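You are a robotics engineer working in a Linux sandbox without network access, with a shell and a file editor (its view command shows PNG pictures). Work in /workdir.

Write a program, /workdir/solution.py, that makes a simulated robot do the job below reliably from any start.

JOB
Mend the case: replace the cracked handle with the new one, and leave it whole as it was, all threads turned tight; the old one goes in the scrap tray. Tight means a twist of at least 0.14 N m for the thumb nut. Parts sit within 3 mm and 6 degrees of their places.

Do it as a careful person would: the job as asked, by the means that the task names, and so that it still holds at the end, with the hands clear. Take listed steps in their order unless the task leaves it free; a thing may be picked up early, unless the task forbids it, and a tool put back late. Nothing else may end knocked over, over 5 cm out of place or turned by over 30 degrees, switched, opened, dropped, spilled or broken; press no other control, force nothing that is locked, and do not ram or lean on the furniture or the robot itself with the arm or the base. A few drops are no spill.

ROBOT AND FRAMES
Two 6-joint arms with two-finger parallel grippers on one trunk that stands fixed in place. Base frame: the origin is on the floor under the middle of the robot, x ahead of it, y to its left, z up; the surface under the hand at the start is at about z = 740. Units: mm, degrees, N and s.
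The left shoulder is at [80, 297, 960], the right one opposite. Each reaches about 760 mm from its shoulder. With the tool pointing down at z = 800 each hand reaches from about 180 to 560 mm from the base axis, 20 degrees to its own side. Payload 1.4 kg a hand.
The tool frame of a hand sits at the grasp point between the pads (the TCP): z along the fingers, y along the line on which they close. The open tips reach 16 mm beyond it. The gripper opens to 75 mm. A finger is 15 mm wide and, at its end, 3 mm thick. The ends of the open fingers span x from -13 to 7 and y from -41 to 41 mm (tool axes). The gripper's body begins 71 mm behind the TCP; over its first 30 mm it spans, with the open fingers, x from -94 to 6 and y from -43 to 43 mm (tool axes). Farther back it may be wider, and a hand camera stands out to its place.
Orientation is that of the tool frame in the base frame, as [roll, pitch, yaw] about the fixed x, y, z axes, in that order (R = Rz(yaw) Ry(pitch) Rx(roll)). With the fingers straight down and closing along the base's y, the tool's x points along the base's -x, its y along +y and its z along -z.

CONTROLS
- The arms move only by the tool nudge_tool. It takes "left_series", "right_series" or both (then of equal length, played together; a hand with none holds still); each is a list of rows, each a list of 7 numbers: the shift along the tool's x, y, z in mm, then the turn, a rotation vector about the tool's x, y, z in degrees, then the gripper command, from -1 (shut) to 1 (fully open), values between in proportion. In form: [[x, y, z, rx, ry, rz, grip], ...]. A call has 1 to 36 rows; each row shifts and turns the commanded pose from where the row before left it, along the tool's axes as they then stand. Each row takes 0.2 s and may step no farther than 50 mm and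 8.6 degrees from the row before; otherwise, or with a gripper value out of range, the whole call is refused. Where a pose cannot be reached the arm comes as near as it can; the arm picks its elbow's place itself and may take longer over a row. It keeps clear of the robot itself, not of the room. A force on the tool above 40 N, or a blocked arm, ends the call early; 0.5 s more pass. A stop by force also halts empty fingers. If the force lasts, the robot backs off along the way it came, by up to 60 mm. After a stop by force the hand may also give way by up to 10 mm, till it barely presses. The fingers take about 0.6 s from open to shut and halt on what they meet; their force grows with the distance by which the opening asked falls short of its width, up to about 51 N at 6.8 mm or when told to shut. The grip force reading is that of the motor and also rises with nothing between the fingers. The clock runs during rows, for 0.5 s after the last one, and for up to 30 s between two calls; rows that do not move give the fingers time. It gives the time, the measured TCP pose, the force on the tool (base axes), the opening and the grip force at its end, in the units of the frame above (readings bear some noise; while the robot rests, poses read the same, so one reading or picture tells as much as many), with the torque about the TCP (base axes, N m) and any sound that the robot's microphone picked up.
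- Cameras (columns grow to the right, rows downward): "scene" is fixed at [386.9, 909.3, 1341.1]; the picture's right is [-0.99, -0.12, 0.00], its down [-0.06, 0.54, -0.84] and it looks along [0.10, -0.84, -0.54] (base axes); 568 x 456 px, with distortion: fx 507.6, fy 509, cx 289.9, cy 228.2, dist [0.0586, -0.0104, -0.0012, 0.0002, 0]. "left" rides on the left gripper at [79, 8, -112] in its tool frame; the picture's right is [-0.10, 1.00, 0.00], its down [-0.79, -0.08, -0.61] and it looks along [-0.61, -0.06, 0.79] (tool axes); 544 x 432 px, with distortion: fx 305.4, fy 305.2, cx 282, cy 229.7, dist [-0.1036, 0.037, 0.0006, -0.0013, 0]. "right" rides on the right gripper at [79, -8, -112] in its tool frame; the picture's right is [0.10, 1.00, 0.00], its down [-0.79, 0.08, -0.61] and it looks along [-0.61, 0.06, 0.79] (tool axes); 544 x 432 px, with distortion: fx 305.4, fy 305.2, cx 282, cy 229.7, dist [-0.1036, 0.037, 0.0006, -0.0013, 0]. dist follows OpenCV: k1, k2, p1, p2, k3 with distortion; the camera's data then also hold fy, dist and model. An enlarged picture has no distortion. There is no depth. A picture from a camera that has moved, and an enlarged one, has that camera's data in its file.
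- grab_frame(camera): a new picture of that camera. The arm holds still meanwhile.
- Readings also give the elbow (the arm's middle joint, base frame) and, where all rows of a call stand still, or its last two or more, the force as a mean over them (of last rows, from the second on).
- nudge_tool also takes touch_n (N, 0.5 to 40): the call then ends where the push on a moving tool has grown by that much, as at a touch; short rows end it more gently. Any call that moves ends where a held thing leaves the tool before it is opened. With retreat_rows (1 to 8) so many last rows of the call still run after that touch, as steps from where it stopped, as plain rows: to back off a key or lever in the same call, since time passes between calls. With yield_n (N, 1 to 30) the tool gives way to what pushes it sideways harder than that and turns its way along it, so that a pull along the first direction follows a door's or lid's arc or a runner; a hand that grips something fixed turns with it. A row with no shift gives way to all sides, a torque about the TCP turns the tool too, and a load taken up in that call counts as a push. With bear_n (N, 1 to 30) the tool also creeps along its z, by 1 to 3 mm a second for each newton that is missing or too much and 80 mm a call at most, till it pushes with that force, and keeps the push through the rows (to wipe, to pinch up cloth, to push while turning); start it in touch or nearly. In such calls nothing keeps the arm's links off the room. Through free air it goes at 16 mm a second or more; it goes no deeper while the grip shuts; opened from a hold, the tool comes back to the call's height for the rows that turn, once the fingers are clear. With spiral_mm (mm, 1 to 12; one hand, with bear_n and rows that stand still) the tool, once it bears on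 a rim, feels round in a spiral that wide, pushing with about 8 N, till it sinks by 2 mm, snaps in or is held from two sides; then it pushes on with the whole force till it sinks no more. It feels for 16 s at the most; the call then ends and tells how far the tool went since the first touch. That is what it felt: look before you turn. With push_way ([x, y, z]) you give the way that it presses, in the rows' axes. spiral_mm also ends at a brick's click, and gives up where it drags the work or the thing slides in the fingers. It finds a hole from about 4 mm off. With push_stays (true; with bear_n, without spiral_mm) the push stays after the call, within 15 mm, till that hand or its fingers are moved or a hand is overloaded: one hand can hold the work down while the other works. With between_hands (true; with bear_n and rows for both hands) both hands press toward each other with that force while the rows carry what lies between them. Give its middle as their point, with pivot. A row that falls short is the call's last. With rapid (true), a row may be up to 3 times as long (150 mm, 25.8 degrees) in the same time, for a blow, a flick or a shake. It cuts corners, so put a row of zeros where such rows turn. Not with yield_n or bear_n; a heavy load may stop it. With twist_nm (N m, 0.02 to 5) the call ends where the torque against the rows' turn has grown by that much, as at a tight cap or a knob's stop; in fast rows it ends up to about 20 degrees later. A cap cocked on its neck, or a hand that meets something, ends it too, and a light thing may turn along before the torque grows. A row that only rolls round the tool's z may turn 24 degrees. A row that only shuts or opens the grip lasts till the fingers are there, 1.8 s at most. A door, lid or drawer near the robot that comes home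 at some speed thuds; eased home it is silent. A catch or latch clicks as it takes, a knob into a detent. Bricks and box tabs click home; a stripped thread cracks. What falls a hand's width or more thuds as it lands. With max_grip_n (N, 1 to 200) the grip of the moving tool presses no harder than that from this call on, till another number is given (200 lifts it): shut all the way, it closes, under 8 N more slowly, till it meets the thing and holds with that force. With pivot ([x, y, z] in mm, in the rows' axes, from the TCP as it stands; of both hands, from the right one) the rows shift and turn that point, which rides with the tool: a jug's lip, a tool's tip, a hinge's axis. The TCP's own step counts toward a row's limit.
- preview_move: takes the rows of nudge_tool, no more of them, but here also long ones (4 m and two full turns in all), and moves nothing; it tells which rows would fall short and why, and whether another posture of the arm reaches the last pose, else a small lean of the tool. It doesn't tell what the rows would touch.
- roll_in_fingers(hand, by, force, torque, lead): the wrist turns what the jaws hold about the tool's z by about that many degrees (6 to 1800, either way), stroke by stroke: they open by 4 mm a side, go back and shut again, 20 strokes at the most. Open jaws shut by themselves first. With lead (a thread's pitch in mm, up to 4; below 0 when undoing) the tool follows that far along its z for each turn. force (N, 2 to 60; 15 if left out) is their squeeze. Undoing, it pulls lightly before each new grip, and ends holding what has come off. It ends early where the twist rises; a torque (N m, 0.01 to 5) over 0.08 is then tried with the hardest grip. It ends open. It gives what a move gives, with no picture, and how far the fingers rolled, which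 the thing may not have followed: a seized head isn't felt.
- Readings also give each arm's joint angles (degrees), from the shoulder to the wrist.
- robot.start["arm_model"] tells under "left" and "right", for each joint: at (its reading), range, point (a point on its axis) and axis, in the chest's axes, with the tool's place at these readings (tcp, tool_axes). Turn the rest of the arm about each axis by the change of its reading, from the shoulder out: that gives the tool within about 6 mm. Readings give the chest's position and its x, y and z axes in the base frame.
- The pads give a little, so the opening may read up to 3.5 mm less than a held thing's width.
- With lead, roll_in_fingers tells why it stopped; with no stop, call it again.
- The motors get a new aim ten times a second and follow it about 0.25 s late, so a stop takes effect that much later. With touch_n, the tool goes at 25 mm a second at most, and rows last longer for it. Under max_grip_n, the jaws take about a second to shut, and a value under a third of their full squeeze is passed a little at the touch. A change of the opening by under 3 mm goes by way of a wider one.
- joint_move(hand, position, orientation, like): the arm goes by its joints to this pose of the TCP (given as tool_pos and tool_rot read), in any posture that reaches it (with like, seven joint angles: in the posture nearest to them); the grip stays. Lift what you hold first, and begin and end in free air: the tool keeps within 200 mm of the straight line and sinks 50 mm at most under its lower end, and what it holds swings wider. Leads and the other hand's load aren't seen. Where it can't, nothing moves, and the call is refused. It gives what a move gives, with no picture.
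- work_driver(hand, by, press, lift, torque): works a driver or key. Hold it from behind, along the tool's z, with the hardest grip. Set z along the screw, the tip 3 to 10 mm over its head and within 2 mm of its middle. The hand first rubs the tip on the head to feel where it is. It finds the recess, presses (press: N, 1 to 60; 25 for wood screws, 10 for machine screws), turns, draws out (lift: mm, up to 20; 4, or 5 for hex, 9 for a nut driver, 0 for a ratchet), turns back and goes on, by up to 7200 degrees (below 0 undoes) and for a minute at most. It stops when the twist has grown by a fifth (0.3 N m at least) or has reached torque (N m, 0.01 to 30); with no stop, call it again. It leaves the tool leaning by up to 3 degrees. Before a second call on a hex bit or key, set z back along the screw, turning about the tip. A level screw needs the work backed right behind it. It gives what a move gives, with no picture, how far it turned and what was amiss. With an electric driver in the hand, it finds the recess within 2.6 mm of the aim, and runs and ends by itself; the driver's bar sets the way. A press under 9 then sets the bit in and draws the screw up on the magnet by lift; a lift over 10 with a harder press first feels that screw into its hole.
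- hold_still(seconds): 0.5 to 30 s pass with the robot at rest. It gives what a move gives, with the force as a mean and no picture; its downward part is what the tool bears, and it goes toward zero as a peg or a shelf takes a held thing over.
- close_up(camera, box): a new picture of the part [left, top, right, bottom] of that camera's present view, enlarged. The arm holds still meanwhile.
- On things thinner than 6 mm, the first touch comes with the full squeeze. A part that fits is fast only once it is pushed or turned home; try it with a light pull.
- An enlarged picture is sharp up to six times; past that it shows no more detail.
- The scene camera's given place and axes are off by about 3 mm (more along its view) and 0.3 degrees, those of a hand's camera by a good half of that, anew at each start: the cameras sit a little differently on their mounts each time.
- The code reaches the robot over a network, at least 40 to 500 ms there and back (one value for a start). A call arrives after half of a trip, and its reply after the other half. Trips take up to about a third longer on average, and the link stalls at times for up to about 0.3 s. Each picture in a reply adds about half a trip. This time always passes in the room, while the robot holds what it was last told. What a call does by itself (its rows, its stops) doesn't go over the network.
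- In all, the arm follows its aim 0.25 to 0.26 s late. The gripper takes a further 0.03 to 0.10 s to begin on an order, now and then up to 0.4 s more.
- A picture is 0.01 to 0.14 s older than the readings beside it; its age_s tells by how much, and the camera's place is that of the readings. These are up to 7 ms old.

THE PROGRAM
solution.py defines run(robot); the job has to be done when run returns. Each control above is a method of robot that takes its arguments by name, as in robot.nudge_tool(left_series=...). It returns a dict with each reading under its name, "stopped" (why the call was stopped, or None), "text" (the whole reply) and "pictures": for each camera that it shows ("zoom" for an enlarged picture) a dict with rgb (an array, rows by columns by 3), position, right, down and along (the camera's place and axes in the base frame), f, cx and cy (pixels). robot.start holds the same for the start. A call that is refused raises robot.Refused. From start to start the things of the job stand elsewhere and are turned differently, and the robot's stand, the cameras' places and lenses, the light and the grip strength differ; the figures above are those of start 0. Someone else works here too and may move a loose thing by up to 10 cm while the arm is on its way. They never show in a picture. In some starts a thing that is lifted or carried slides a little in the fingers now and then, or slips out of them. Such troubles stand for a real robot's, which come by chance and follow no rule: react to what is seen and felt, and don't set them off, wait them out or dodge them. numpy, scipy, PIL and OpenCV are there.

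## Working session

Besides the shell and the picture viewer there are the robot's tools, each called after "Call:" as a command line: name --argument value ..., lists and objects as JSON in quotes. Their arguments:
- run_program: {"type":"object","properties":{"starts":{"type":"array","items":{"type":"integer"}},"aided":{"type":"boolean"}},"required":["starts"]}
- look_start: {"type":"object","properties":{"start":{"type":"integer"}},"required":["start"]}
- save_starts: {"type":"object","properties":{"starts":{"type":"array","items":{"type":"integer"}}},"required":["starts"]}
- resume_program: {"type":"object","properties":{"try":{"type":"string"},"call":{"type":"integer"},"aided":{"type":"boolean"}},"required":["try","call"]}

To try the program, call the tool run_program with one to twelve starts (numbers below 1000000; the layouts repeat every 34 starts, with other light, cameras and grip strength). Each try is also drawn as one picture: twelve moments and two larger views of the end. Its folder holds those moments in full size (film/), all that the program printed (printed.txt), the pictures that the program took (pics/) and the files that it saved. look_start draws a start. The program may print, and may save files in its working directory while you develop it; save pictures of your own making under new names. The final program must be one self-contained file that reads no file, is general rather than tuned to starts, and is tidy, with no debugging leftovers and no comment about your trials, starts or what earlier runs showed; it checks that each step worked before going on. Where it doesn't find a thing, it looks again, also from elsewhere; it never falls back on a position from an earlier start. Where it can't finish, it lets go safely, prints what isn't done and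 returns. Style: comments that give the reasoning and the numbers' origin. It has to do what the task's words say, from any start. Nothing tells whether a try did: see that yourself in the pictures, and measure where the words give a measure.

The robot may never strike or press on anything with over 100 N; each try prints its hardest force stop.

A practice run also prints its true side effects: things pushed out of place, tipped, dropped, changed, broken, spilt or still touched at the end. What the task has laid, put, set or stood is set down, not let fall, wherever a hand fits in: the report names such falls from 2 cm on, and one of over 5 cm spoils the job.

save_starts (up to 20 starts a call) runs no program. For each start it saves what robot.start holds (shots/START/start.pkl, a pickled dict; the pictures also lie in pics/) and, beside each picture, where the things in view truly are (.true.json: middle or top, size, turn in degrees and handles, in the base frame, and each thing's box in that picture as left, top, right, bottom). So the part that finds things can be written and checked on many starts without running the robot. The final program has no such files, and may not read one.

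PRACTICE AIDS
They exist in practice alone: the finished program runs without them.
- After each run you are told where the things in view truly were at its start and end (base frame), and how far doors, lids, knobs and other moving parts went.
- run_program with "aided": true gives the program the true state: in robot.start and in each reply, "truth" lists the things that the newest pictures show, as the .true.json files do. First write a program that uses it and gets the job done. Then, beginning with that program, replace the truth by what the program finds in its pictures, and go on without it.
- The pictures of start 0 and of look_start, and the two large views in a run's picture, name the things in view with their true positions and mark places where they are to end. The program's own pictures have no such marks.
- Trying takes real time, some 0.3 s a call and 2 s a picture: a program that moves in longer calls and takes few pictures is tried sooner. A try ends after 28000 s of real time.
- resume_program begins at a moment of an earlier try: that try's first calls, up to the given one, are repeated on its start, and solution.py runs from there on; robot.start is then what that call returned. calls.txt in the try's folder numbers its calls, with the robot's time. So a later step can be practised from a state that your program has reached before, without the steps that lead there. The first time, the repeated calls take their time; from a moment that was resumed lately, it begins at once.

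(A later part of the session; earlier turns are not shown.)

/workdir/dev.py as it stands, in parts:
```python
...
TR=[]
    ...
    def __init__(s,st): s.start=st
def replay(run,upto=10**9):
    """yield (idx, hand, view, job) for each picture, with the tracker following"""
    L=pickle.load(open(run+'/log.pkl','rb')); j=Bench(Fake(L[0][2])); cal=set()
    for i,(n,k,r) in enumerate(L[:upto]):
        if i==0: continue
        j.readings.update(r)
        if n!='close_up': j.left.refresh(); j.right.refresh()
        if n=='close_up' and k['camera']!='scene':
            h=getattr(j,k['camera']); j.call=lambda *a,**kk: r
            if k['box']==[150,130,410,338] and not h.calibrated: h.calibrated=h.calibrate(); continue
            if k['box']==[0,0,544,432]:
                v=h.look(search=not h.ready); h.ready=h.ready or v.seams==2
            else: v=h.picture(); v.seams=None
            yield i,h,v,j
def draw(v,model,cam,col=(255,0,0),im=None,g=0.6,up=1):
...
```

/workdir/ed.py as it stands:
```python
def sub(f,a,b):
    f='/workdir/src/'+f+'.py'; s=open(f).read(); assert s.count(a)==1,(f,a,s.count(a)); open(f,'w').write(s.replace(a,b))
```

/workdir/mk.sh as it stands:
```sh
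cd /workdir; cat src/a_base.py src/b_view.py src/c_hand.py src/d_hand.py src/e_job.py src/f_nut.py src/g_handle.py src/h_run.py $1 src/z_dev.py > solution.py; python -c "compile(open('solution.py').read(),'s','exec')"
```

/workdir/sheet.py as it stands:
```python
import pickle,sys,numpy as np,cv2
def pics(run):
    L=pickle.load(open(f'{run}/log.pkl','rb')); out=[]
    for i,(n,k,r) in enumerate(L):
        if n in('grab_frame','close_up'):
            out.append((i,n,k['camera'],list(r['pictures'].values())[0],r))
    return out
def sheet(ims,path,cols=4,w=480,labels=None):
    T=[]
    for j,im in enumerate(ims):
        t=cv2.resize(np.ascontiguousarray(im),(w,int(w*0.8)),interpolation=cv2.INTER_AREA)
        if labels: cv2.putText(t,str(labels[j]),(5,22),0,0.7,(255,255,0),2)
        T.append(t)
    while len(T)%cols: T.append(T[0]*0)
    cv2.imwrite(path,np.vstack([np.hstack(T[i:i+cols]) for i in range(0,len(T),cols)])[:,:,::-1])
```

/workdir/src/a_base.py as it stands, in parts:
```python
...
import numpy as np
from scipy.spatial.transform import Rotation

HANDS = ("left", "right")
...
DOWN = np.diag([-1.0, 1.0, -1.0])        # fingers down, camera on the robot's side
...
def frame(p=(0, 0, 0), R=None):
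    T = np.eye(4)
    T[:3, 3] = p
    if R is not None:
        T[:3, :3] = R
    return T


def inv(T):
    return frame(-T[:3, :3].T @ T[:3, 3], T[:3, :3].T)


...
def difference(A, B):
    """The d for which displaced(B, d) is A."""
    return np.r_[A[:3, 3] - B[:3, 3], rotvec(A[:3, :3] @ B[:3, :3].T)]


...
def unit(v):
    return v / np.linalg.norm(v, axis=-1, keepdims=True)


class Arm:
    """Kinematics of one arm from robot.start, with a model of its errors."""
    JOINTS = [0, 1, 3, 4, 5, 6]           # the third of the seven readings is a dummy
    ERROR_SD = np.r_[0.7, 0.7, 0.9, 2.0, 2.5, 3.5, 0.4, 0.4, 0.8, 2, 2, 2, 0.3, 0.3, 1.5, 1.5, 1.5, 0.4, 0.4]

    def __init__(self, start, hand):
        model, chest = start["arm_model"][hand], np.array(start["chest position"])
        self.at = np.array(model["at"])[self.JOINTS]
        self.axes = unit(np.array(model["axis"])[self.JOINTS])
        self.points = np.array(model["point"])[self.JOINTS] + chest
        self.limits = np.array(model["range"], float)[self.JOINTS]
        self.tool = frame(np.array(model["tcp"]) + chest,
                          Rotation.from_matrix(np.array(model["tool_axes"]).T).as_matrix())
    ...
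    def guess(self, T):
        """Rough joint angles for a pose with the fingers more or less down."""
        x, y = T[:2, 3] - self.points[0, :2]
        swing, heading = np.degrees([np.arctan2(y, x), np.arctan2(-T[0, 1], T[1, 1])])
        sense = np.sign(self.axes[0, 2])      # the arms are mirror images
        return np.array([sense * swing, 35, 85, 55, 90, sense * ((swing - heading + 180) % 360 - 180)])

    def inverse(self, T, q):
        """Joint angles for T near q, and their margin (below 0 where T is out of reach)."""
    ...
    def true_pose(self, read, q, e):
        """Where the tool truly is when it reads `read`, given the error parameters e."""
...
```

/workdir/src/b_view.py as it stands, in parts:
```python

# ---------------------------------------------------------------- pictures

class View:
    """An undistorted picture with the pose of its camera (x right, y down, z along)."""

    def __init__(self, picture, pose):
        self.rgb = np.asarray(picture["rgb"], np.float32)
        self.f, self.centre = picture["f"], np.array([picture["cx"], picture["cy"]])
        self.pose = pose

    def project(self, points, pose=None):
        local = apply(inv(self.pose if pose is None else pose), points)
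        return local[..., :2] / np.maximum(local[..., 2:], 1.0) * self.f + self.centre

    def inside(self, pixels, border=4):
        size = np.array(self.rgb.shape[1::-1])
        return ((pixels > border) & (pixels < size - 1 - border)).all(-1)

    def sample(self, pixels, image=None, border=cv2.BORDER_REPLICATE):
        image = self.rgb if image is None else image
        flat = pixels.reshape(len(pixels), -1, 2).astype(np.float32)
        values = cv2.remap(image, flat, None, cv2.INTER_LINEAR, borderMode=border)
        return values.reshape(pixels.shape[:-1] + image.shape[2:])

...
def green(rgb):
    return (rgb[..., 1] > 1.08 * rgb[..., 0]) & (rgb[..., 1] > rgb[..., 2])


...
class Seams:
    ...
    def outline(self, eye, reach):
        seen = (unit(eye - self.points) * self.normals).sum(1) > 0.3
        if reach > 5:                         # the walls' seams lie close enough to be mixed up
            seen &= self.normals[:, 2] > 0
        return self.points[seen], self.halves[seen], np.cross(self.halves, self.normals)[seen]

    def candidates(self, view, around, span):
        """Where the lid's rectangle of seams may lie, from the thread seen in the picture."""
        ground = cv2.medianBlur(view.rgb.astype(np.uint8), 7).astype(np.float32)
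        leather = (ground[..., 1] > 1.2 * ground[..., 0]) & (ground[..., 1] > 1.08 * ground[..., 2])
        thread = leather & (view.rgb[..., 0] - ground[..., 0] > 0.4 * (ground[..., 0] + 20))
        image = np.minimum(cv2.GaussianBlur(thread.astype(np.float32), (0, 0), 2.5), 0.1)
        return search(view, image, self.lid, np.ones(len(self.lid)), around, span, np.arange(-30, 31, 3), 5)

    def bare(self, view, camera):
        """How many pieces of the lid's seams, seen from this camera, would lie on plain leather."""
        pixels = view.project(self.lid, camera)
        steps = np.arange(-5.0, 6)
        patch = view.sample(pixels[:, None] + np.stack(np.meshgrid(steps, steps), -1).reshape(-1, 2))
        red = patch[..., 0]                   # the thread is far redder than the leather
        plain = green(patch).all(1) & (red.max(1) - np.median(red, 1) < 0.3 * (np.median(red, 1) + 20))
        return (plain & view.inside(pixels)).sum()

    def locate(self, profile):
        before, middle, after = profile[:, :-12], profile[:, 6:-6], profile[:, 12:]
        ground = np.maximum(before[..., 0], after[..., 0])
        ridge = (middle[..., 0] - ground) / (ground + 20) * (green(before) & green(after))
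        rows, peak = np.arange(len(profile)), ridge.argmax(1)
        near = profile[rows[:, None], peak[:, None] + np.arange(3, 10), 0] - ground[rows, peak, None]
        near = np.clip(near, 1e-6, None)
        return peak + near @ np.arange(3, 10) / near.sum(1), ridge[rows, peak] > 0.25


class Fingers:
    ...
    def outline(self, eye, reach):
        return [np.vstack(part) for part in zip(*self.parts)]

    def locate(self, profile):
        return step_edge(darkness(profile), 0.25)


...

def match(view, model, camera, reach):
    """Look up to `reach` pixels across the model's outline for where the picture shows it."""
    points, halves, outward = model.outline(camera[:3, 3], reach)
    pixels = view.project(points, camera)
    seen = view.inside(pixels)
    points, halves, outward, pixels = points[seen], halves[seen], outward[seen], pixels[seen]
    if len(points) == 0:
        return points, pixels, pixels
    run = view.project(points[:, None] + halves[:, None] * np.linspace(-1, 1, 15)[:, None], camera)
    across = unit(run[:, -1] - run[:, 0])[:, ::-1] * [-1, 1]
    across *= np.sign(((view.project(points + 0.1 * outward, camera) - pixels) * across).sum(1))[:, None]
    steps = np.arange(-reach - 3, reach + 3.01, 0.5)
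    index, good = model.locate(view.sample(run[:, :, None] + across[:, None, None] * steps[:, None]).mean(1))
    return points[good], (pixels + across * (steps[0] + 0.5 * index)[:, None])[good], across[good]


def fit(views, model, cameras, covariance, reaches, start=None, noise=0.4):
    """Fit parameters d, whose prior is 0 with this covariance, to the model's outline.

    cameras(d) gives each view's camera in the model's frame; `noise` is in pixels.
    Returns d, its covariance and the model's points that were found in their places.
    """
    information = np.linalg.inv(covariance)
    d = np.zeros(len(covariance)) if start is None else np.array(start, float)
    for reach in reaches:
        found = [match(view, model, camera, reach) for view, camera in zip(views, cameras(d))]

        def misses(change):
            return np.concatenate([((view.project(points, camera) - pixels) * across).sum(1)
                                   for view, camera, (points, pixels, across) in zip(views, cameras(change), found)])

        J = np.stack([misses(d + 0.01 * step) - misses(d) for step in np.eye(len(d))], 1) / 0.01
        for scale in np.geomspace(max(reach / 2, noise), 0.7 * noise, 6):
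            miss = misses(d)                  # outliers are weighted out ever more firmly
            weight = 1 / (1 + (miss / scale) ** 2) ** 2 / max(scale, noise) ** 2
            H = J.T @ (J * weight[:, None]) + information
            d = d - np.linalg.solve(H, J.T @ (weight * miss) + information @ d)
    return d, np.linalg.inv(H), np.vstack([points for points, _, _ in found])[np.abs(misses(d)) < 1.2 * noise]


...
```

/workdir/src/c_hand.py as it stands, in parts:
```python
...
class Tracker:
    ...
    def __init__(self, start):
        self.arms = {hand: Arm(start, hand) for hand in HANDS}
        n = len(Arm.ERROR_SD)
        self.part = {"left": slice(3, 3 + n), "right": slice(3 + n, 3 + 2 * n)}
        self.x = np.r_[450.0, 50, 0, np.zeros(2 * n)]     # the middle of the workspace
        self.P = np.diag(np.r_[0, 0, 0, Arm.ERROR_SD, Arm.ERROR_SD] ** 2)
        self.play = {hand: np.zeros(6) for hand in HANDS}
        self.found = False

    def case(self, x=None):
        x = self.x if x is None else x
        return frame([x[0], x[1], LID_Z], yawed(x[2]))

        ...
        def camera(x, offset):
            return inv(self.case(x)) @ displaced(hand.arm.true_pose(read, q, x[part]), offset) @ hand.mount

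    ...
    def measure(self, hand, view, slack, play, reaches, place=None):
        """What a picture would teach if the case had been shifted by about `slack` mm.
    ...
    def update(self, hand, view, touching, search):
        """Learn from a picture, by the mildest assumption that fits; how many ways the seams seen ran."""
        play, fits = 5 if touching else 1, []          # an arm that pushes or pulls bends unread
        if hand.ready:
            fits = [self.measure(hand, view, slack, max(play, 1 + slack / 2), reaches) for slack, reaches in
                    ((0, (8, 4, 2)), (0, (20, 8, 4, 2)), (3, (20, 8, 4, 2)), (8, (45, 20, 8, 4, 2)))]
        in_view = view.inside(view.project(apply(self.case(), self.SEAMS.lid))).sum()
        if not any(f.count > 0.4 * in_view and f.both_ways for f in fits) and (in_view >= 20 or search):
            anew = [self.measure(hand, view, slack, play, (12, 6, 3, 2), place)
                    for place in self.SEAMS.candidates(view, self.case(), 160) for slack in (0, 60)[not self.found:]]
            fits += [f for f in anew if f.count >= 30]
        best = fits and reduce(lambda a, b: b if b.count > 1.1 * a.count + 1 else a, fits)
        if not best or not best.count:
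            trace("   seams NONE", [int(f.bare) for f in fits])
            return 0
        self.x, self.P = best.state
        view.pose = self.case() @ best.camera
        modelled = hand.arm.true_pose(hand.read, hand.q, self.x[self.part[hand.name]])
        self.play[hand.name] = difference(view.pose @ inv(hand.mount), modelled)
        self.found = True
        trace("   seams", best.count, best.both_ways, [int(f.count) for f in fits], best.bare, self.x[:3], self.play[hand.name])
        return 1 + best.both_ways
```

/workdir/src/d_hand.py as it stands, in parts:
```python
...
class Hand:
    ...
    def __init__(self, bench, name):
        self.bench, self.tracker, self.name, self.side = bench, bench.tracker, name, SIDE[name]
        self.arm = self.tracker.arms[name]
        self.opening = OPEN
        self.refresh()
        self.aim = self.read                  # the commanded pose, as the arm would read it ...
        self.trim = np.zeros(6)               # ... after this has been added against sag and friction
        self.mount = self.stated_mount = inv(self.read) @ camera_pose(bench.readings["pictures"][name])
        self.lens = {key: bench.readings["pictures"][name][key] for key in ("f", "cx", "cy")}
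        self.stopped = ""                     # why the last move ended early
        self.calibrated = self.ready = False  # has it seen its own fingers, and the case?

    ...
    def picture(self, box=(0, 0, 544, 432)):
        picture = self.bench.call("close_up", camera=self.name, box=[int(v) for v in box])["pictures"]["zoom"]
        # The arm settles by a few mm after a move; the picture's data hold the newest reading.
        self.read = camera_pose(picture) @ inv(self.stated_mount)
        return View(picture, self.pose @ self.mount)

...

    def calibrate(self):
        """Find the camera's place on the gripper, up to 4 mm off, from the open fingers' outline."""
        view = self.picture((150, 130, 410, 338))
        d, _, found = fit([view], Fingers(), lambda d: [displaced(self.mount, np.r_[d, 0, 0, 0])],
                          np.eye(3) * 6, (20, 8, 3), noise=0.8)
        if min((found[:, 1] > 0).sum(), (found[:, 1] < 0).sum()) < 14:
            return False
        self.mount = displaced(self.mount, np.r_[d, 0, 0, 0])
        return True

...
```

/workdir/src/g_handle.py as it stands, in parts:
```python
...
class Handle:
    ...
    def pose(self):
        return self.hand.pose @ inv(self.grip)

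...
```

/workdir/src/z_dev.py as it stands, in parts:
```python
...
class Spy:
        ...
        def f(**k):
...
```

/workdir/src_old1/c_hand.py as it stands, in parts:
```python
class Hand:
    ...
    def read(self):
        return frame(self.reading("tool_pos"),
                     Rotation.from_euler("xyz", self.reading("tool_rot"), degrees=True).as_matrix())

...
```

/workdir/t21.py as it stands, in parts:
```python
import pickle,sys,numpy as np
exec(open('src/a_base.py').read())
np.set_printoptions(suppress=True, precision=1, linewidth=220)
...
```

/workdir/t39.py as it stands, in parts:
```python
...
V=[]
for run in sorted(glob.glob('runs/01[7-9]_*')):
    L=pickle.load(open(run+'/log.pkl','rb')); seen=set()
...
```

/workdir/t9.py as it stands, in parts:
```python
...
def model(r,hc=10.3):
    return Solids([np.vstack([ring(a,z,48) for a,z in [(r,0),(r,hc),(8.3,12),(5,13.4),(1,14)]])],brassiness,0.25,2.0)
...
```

View /workdir/v/a.png

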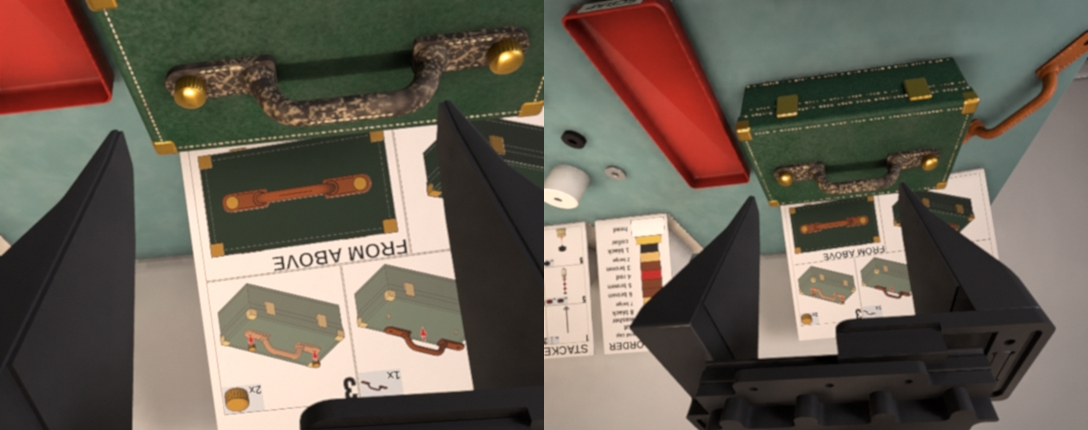

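```bash
cd /workdir && cp -r src src_019 && python - <<'E'
from ed import sub
# ---- error prior
sub('a_base','''    ERROR_SD = np.r_[0.7, 0.7, 0.9, 2.0, 2.5, 3.5, 0.4, 0.4, 0.8, 2, 2, 2, 0.3, 0.3, 1.5, 1.5, 1.5, 0.4, 0.4]
''','''    ERROR_SD = np.r_[0.5, 1.3, 0.9, 5, 2.5, 3, 0.7, 0.3, 1.3, 12, 3, 8, 0.9, 0.9, 1.2, 1.2, 1.2, 0.3, 0.3]
''')
sub('a_base','''

# ---------------------------------------------------------------- pictures
''','''
    def error_covariance(self):
        """The errors turn the tool by degrees, yet straight ahead of the shoulder they shift it by mere mm."""
        ahead = frame([400, self.points[0, 1], 900], DOWN)
        q = self.inverse(ahead, self.guess(ahead))[0]
        J = np.stack([difference(self.true_pose(ahead, q, 0.01 * e), ahead)[:3] / 0.01
                      for e in np.eye(len(self.ERROR_SD))], 1)
        return np.linalg.inv(np.diag(self.ERROR_SD ** -2.0) + J.T @ J / 2.5 ** 2)


# ---------------------------------------------------------------- pictures
''')
sub('c_hand','''        self.P = np.diag(np.r_[0, 0, 0, Arm.ERROR_SD, Arm.ERROR_SD] ** 2)
''','''        self.P = block_diag(np.zeros((3, 3)), *(self.arms[hand].error_covariance() for hand in HANDS))
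''')
sub('a_base','''from scipy.spatial''','''from scipy.linalg import block_diag
from scipy.spatial''')
# ---- seams
sub('b_view' if 'ground = cv2.medianBlur' in open('src/b_view.py').read() else 'a_base','''        ground = cv2.medianBlur(view.rgb.astype(np.uint8), 7).astype(np.float32)
        leather = (ground[..., 1] > 1.2 * ground[..., 0]) & (ground[..., 1] > 1.08 * ground[..., 2])
        thread = leather & (view.rgb[..., 0] - ground[..., 0] > 0.4 * (ground[..., 0] + 20))
''','''        smooth = cv2.GaussianBlur(view.rgb, (0, 0), 0.8)
        ground = cv2.morphologyEx(smooth, cv2.MORPH_OPEN, np.ones((9, 9)))      # without thin pale lines
        leather = (ground[..., 1] > 1.15 * ground[..., 0]) & (ground[..., 1] > 1.08 * ground[..., 2])
        thread = leather & (smooth[..., 0] - ground[..., 0] > 0.27 * (ground[..., 0] + 20))
''')
s=open('src/b_view.py').read()
a=s.index('    def bare('); b=s.index('    def locate(self, profile):\n        before')
s=s[:a]+'''    def bare(self, view, camera):
        """How many pieces of the lid's seams, seen from this camera, would lie on plain leather or table."""
        profile = profiles(view, self, camera, 6)[3]
        return (green(profile).all(1) & (np.ptp(profile[..., 0], axis=1) < 0.5 * profile[..., 0].mean(1))
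                & ~self.locate(profile)[1]).sum()

'''+s[b:]
s=s.replace('ridge[rows, peak] > 0.25','ridge[rows, peak] > 0.13')
a=s.index('def match('); b=s.index('def fit(')
s=s[:a]+'''def profiles(view, model, camera, reach):
    """The pieces of outline in view: points, pixels, outward directions, and the colours along those.

    Each profile is a mean over its piece's length, in half pixels to 3 beyond `reach` either way.
    """
    points, halves, outward = model.outline(camera[:3, 3], reach)
    pixels = view.project(points, camera)
    seen = view.inside(pixels)
    points, halves, outward, pixels = points[seen], halves[seen], outward[seen], pixels[seen]
    steps = np.arange(-reach - 3, reach + 3.01, 0.5)
    if len(points) == 0:
        return points, pixels, pixels, np.zeros((0, len(steps), 3))
    run = view.project(points[:, None] + halves[:, None] * np.linspace(-1, 1, 15)[:, None], camera)
    across = unit(run[:, -1] - run[:, 0])[:, ::-1] * [-1, 1]
    across *= np.sign(((view.project(points + 0.1 * outward, camera) - pixels) * across).sum(1))[:, None]
    return points, pixels, across, view.sample(run[:, :, None] + across[:, None, None] * steps[:, None]).mean(1)


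def match(view, model, camera, reach):
    """Look up to `reach` pixels across the model's outline for where the picture shows it."""
    points, pixels, across, profile = profiles(view, model, camera, reach)
    index, good = model.locate(profile)
    return points[good], (pixels + across * (0.5 * index - reach - 3)[:, None])[good], across[good]


'''+s[b:]
open('src/b_view.py','w').write(s)
# ---- white balance
sub('a_base' if 'def __init__(self, picture, pose)' in open('src/a_base.py').read() else 'b_view','''    def __init__(self, picture, pose):
        self.rgb = np.asarray(picture["rgb"], np.float32)
''','''    def __init__(self, picture, pose, balance):
        self.rgb = (np.asarray(picture["rgb"]) * balance).astype(np.float32)
''')
E
grep -n "View(" src/*.py; grep -n "^class\|^def " src/c_hand.py src/d_hand.py
```

```text
src/d_hand.py:164:        return View(picture, self.pose @ self.mount)
src/c_hand.py:5:class Tracker:
src/d_hand.py:3:class Trouble(Exception):
src/d_hand.py:7:class Lost(Trouble):
src/d_hand.py:11:class Hand:Traceback (most recent call last):
  File "<stdin>", line 6, in <module>
  File "/workdir/ed.py", line 2, in sub
    f='/workdir/src/'+f+'.py'; s=open(f).read(); assert s.count(a)==1,(f,a,s.count(a)); open(f,'w').write(s.replace(a,b))
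                                                        ^^^^^^^^^^^^^
AssertionError: ('/workdir/src/a_base.py', '\n\n# ---------------------------------------------------------------- pictures\n', 0)
```

```bash
cd /workdir && tail -5 src/a_base.py; head -5 src/b_view.py; python - <<'E'
from ed import sub
open('src/a_base.py','a').write('''
    def error_covariance(self):
        """The errors turn the tool by degrees, yet straight ahead of the shoulder they shift it by mere mm."""
        ahead = frame([400, self.points[0, 1], 900], DOWN)
        q = self.inverse(ahead, self.guess(ahead))[0]
        J = np.stack([difference(self.true_pose(ahead, q, 0.01 * e), ahead)[:3] / 0.01
                      for e in np.eye(len(self.ERROR_SD))], 1)
        return np.linalg.inv(np.diag(self.ERROR_SD ** -2.0) + J.T @ J / 2.5 ** 2)
''')
sub('c_hand','''        self.P = np.diag(np.r_[0, 0, 0, Arm.ERROR_SD, Arm.ERROR_SD] ** 2)
''','''        self.P = block_diag(np.zeros((3, 3)), *(self.arms[hand].error_covariance() for hand in HANDS))
''')
sub('a_base','''from scipy.spatial''','''from scipy.linalg import block_diag
from scipy.spatial''')
# ---- seams
sub('b_view','''        ground = cv2.medianBlur(view.rgb.astype(np.uint8), 7).astype(np.float32)
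        leather = (ground[..., 1] > 1.2 * ground[..., 0]) & (ground[..., 1] > 1.08 * ground[..., 2])
        thread = leather & (view.rgb[..., 0] - ground[..., 0] > 0.4 * (ground[..., 0] + 20))
''','''        smooth = cv2.GaussianBlur(view.rgb, (0, 0), 0.8)
        ground = cv2.morphologyEx(smooth, cv2.MORPH_OPEN, np.ones((9, 9)))      # without thin pale lines
        leather = (ground[..., 1] > 1.15 * ground[..., 0]) & (ground[..., 1] > 1.08 * ground[..., 2])
        thread = leather & (smooth[..., 0] - ground[..., 0] > 0.27 * (ground[..., 0] + 20))
''')
s=open('src/b_view.py').read()
a=s.index('    def bare('); b=s.index('    def locate(self, profile):\n        before')
s=s[:a]+'''    def bare(self, view, camera):
        """How many pieces of the lid's seams, seen from this camera, would lie on plain leather or table."""
        profile = profiles(view, self, camera, 6)[3]
        return (green(profile).all(1) & ~self.locate(profile)[1]).sum()

'''+s[b:]
s=s.replace('ridge[rows, peak] > 0.25','ridge[rows, peak] > 0.13')
a=s.index('def match('); b=s.index('def fit(')
s=s[:a]+'''def profiles(view, model, camera, reach):
    """The pieces of outline in view: points, pixels, outward directions, and the colours along those.

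    Each profile is a mean over its piece's length, in half pixels to 3 beyond `reach` either way.
    """
    points, halves, outward = model.outline(camera[:3, 3], reach)
    pixels = view.project(points, camera)
    seen = view.inside(pixels)
    points, halves, outward, pixels = points[seen], halves[seen], outward[seen], pixels[seen]
    steps = np.arange(-reach - 3, reach + 3.01, 0.5)
    if len(points) == 0:
        return points, pixels, pixels, np.zeros((0, len(steps), 3))
    run = view.project(points[:, None] + halves[:, None] * np.linspace(-1, 1, 15)[:, None], camera)
    across = unit(run[:, -1] - run[:, 0])[:, ::-1] * [-1, 1]
    across *= np.sign(((view.project(points + 0.1 * outward, camera) - pixels) * across).sum(1))[:, None]
    return points, pixels, across, view.sample(run[:, :, None] + across[:, None, None] * steps[:, None]).mean(1)


def match(view, model, camera, reach):
    """Look up to `reach` pixels across the model's outline for where the picture shows it."""
    points, pixels, across, profile = profiles(view, model, camera, reach)
    index, good = model.locate(profile)
    return points[good], (pixels + across * (0.5 * index - reach - 3)[:, None])[good], across[good]


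'''+s[b:]
open('src/b_view.py','w').write(s)
sub('b_view','''    def __init__(self, picture, pose):
        self.rgb = np.asarray(picture["rgb"], np.float32)
''','''    def __init__(self, picture, pose, balance):
        self.rgb = (np.asarray(picture["rgb"]) * balance).astype(np.float32)
''')
sub('d_hand','View(picture, self.pose @ self.mount)','View(picture, self.pose @ self.mount, self.balance)')
sub('d_hand','''        self.stopped = ""  ''','''        self.balance = np.ones(3)             # gains that take the cast off its camera's colours
        self.stopped = ""  ''')
E
cat > t42.py <<'E'
from dev import *
V=pickle.load(open('v/survey_views.pkl','rb'))
ims=[]
for name,c,p in V[::3]:
    im=(255*(p['rgb']/255)**.7).astype(np.uint8).copy(); f,cx,cy=p['f'],p['cx'],p['cy']
    u0,u1,v0,v1=[int(x) for x in (cx-.2*f,cx+.3*f,cy+.48*f,cy+.58*f)]
    cv2.rectangle(im,(u0,v0),(u1,v1),(255,0,0),1); ims.append(cv2.resize(im[280:432,100:500],None,fx=1,fy=1)[:150])
ims=ims[:16]
cv2.imwrite('v/a.png',np.vstack([np.hstack(ims[k:k+4]) for k in range(0,16,4)])[:,:,::-1])
E
python t42.py
```

```text
        lever = np.linalg.norm((points[4] - points[1:4])[:, :2], axis=1) / 300
        offsets = e[:6] + np.r_[0, e[6:9] * lever, 0, 0]
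        T = read @ inv(ideal) @ self.forward(q + offsets)[0]
        stand = frame(points[0] + e[9:12], rot([e[12], e[13], 0])) @ frame(-points[0])
        return stand @ T @ frame(e[14:17], rot([e[17], e[18], 0]))


# ---------------------------------------------------------------- pictures

class View:
```

View /workdir/v/a.png

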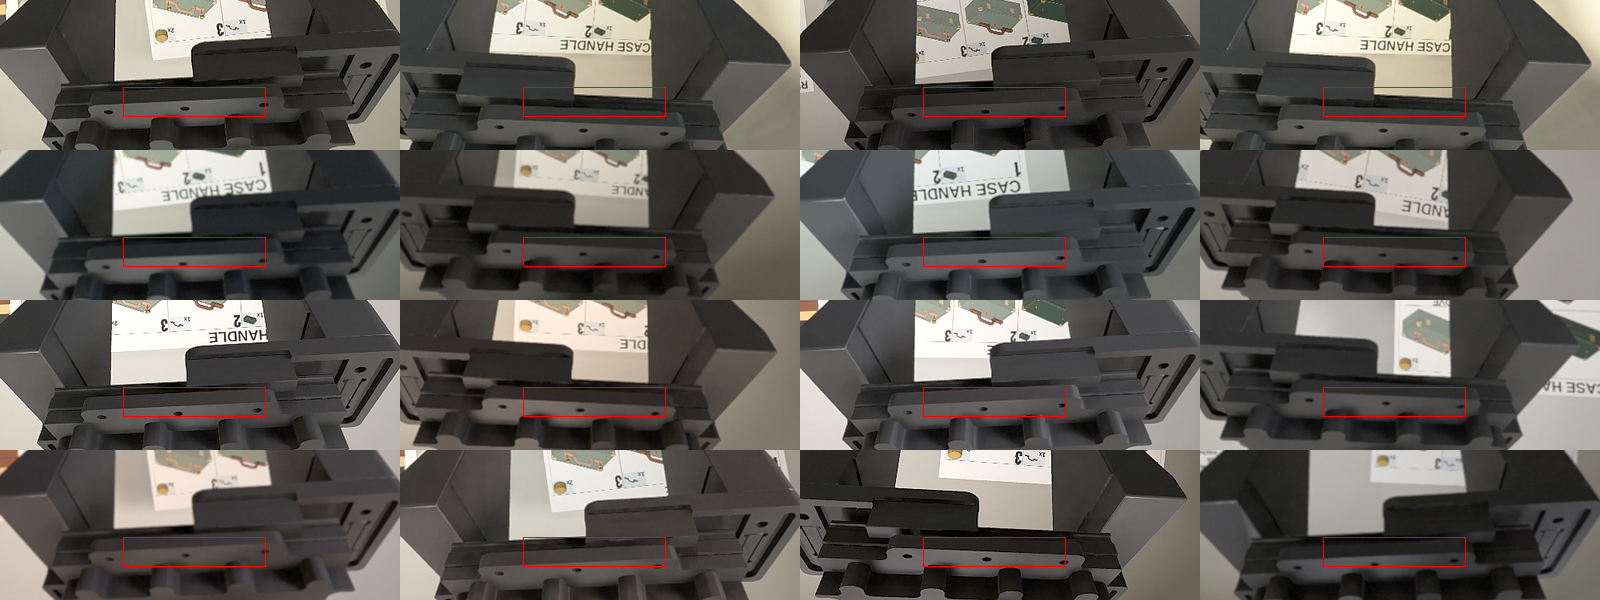

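```bash
cd /workdir && cat > t43.py <<'E'
from dev import *
V=pickle.load(open('v/survey_views.pkl','rb'))
R={}
for name,c,p in V:
    rgb=p['rgb'].astype(np.float32); f,cx,cy=p['f'],p['cx'],p['cy']
    m=cv2.medianBlur(p['rgb'],9).astype(float)
    u0,u1,v0,v1=[int(x) for x in (cx-.2*f,cx+.3*f,cy+.52*f,cy+.6*f)]
    est={'none':np.ones(3),'body':rgb[v0:v1,u0:u1].mean((0,1)),'old':rgb[345:385,200:380].mean((0,1)),'bottom':rgb[330:].mean((0,1)),'bottom2':rgb[370:,150:400].mean((0,1)),'bottom3':rgb[300:,120:430].mean((0,1)),
         'medratio':np.median((rgb[330:]+1)/(rgb[330:,:,1:2]+1),(0,1)),'medratio2':np.median((rgb[330:,130:420]+1)/(rgb[330:,130:420,1:2]+1),(0,1))}
    mm=m/est['old']*est['old'][1]
    mask=(mm[...,1]>1.2*mm[...,0])&(mm[...,1]>1.12*mm[...,2])&(mm[...,1]<110)&(mm[...,1]>35); mask[260:]=0
    le=np.median(m[mask],0)
    tm=(mm[...,1]>1.15*mm[...,0])&(mm[...,1]<1.1*mm[...,2])&(mm[...,1]>90); ta=np.median(m[tm],0)
    for k,w in est.items():
        a=le/w; b=ta/w; R.setdefault(k,[]).append(np.log([a[0]/a[1],a[2]/a[1],b[0]/b[1],b[2]/b[1],w[0]/w[1],w[2]/w[1]]))
for k,v in R.items(): print(k,np.exp(np.mean(v,0)),100*np.std(v,0),100*np.ptp(v,axis=0))
E
python t43.py
```

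```text
none [0.72 0.74 0.8  0.96 1.   1.  ] [5.32 5.98 4.46 4.34 0.   0.  ] [28.04 31.62 24.51 19.34  0.    0.  ]
body [0.7  0.77 0.78 0.99 1.03 0.96] [4.06 3.63 2.33 2.4  5.14 5.09] [15.76 16.58 13.61 15.46 26.9  24.53]
old [0.7  0.8  0.78 1.03 1.03 0.93] [3.52 4.93 1.44 3.23 4.63 5.43] [13.85 23.36  7.98 15.05 24.86 23.46]
bottom [0.7  0.81 0.78 1.04 1.04 0.92] [3.55 4.46 1.67 3.02 4.38 5.07] [14.87 20.44  8.1  13.74 23.78 23.38]
bottom2 [0.7  0.77 0.78 1.   1.03 0.96] [3.89 4.11 2.06 2.68 5.35 5.43] [16.45 17.67  9.43 11.91 29.25 23.56]
bottom3 [0.7  0.79 0.78 1.02 1.03 0.94] [3.47 3.67 1.44 2.22 4.43 4.97] [14.02 18.14  7.66 11.44 25.17 24.51]
medratio [0.7  0.8  0.78 1.03 1.03 0.93] [3.57 4.99 1.75 3.72 4.47 5.66] [14.72 21.45  9.34 14.75 24.72 23.42]
medratio2 [0.7  0.79 0.78 1.01 1.03 0.95] [3.65 5.34 2.02 4.02 5.15 6.07] [15.55 22.31  9.94 15.74 28.77 26.97]
```

```bash
cd /workdir && python - <<'E'
from ed import sub
sub('c_hand','''            anew = [self.measure(hand, view, slack, play, (12, 6, 3, 2), place)
                    for place in self.SEAMS.candidates(view, self.case(), 160) for slack in (0, 60)[not self.found:]]
            fits += [f for f in anew if f.count >= 30]
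''','''            places = self.SEAMS.candidates(view, self.case(), 160)
            for slack in (0, 60)[not self.found:]:
                anew = max((self.measure(hand, view, slack, play, (12, 6, 3, 2), place) for place in places),
                           key=lambda f: f.count)
                fits += [anew] * (anew.count >= 30)
''')
sub('d_hand','''        view = self.picture((150, 130, 410, 338))
''','''        view = self.picture((150, 130, 410, 338))
''')
sub('d_hand','''    def calibrate(self):
''','''    def balance_colours(self):
        """Give the gripper's grey body, at the picture's lower edge, the colour that it has on average."""
        grey = self.picture().rgb[370:, 150:400].mean((0, 1)) / self.balance
        self.balance = [1.03, 1, 0.96] / grey * grey[1]

    def calibrate(self):
''')
s=open('dev.py').read()
s=s.replace("""            if k['box']==[0,0,544,432]:
""","""            if k['box']==[0,0,544,432]:
                if h.name not in cal: h.balance_colours(); cal.add(h.name)
                if not h.calibrated: continue
""").replace("def replay(run,upto=10**9):","def replay(run,upto=10**9,spoil=None):").replace("""            h=getattr(j,k['camera']); j.call""","""            if spoil: r['pictures']['zoom']['rgb']=spoil(r['pictures']['zoom']['rgb'])
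            h=getattr(j,k['camera']); j.call""")
open('dev.py','w').write(s)
E
cat > t44.py <<'E'
from dev import *
import glob,os,sys
runs=sorted(glob.glob('runs/01[7-9]_*'))[int(sys.argv[1])::2]
for run in runs:
    old={x[0]:x for x in pickle.load(open('v/obs_'+run[5:]+'.pkl','rb'))[2]}
    odd=[];bares=[];none=0;t=time.time();last=None;n=0
    for i,h,v,j in replay(run):
        if v.seams is None: continue
        tr=TR[-1]; n+=1
        if not v.seams: none+=1; odd+=[(i,'NONE')]*(i in old); continue
        bares.append(int(tr[4]))
        if tr[4]>2: odd.append((i,'bare',int(tr[4]),tr[3]))
        if i in old:
            d=difference(inv(j.tracker.case())@v.pose@inv(h.mount),old[i][4]@inv(old[i][5]))
            if np.abs(d[:3]).max()>2: odd.append((i,d[:3].round().tolist(),tr[3]))
        if last is not None and np.abs(j.tracker.x[:2]-last).max()>6: odd.append((i,'jump',(j.tracker.x[:2]-last).round().tolist(),tr[3]))
        last=j.tracker.x[:2].copy()
    print(run[5:],n,'none',none,np.bincount(bares+[0]),j.tracker.x[:3].round(1),odd,round(time.time()-t),flush=True)
E
(python t44.py 0 > v/o0.txt 2>&1 &  python t44.py 1 > v/o1.txt 2>&1; wait); cat v/o0.txt v/o1.txt | cut -c1-700
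```

```text
Traceback (most recent call last):
  File "/workdir/t44.py", line 7, in <module>
    for i,h,v,j in replay(run):
                   ~~~~~~^^^^^
  File "/workdir/dev.py", line 25, in replay
    v=h.look(search=not h.ready); h.ready=h.ready or v.seams==2
  File "<string>", line 194, in look
  File "<string>", line 87, in update
TypeError: can't multiply sequence by non-int of type 'numpy.bool'
Traceback (most recent call last):
  File "/workdir/t44.py", line 7, in <module>
    for i,h,v,j in replay(run):
                   ~~~~~~^^^^^
  File "/workdir/dev.py", line 25, in replay
    v=h.look(search=not h.ready); h.ready=h.ready or v.seams==2
  File "<string>", line 194, in look
  File "<string>", line 87, in update
TypeError: can't multiply sequence by non-int of type 'numpy.bool'
```

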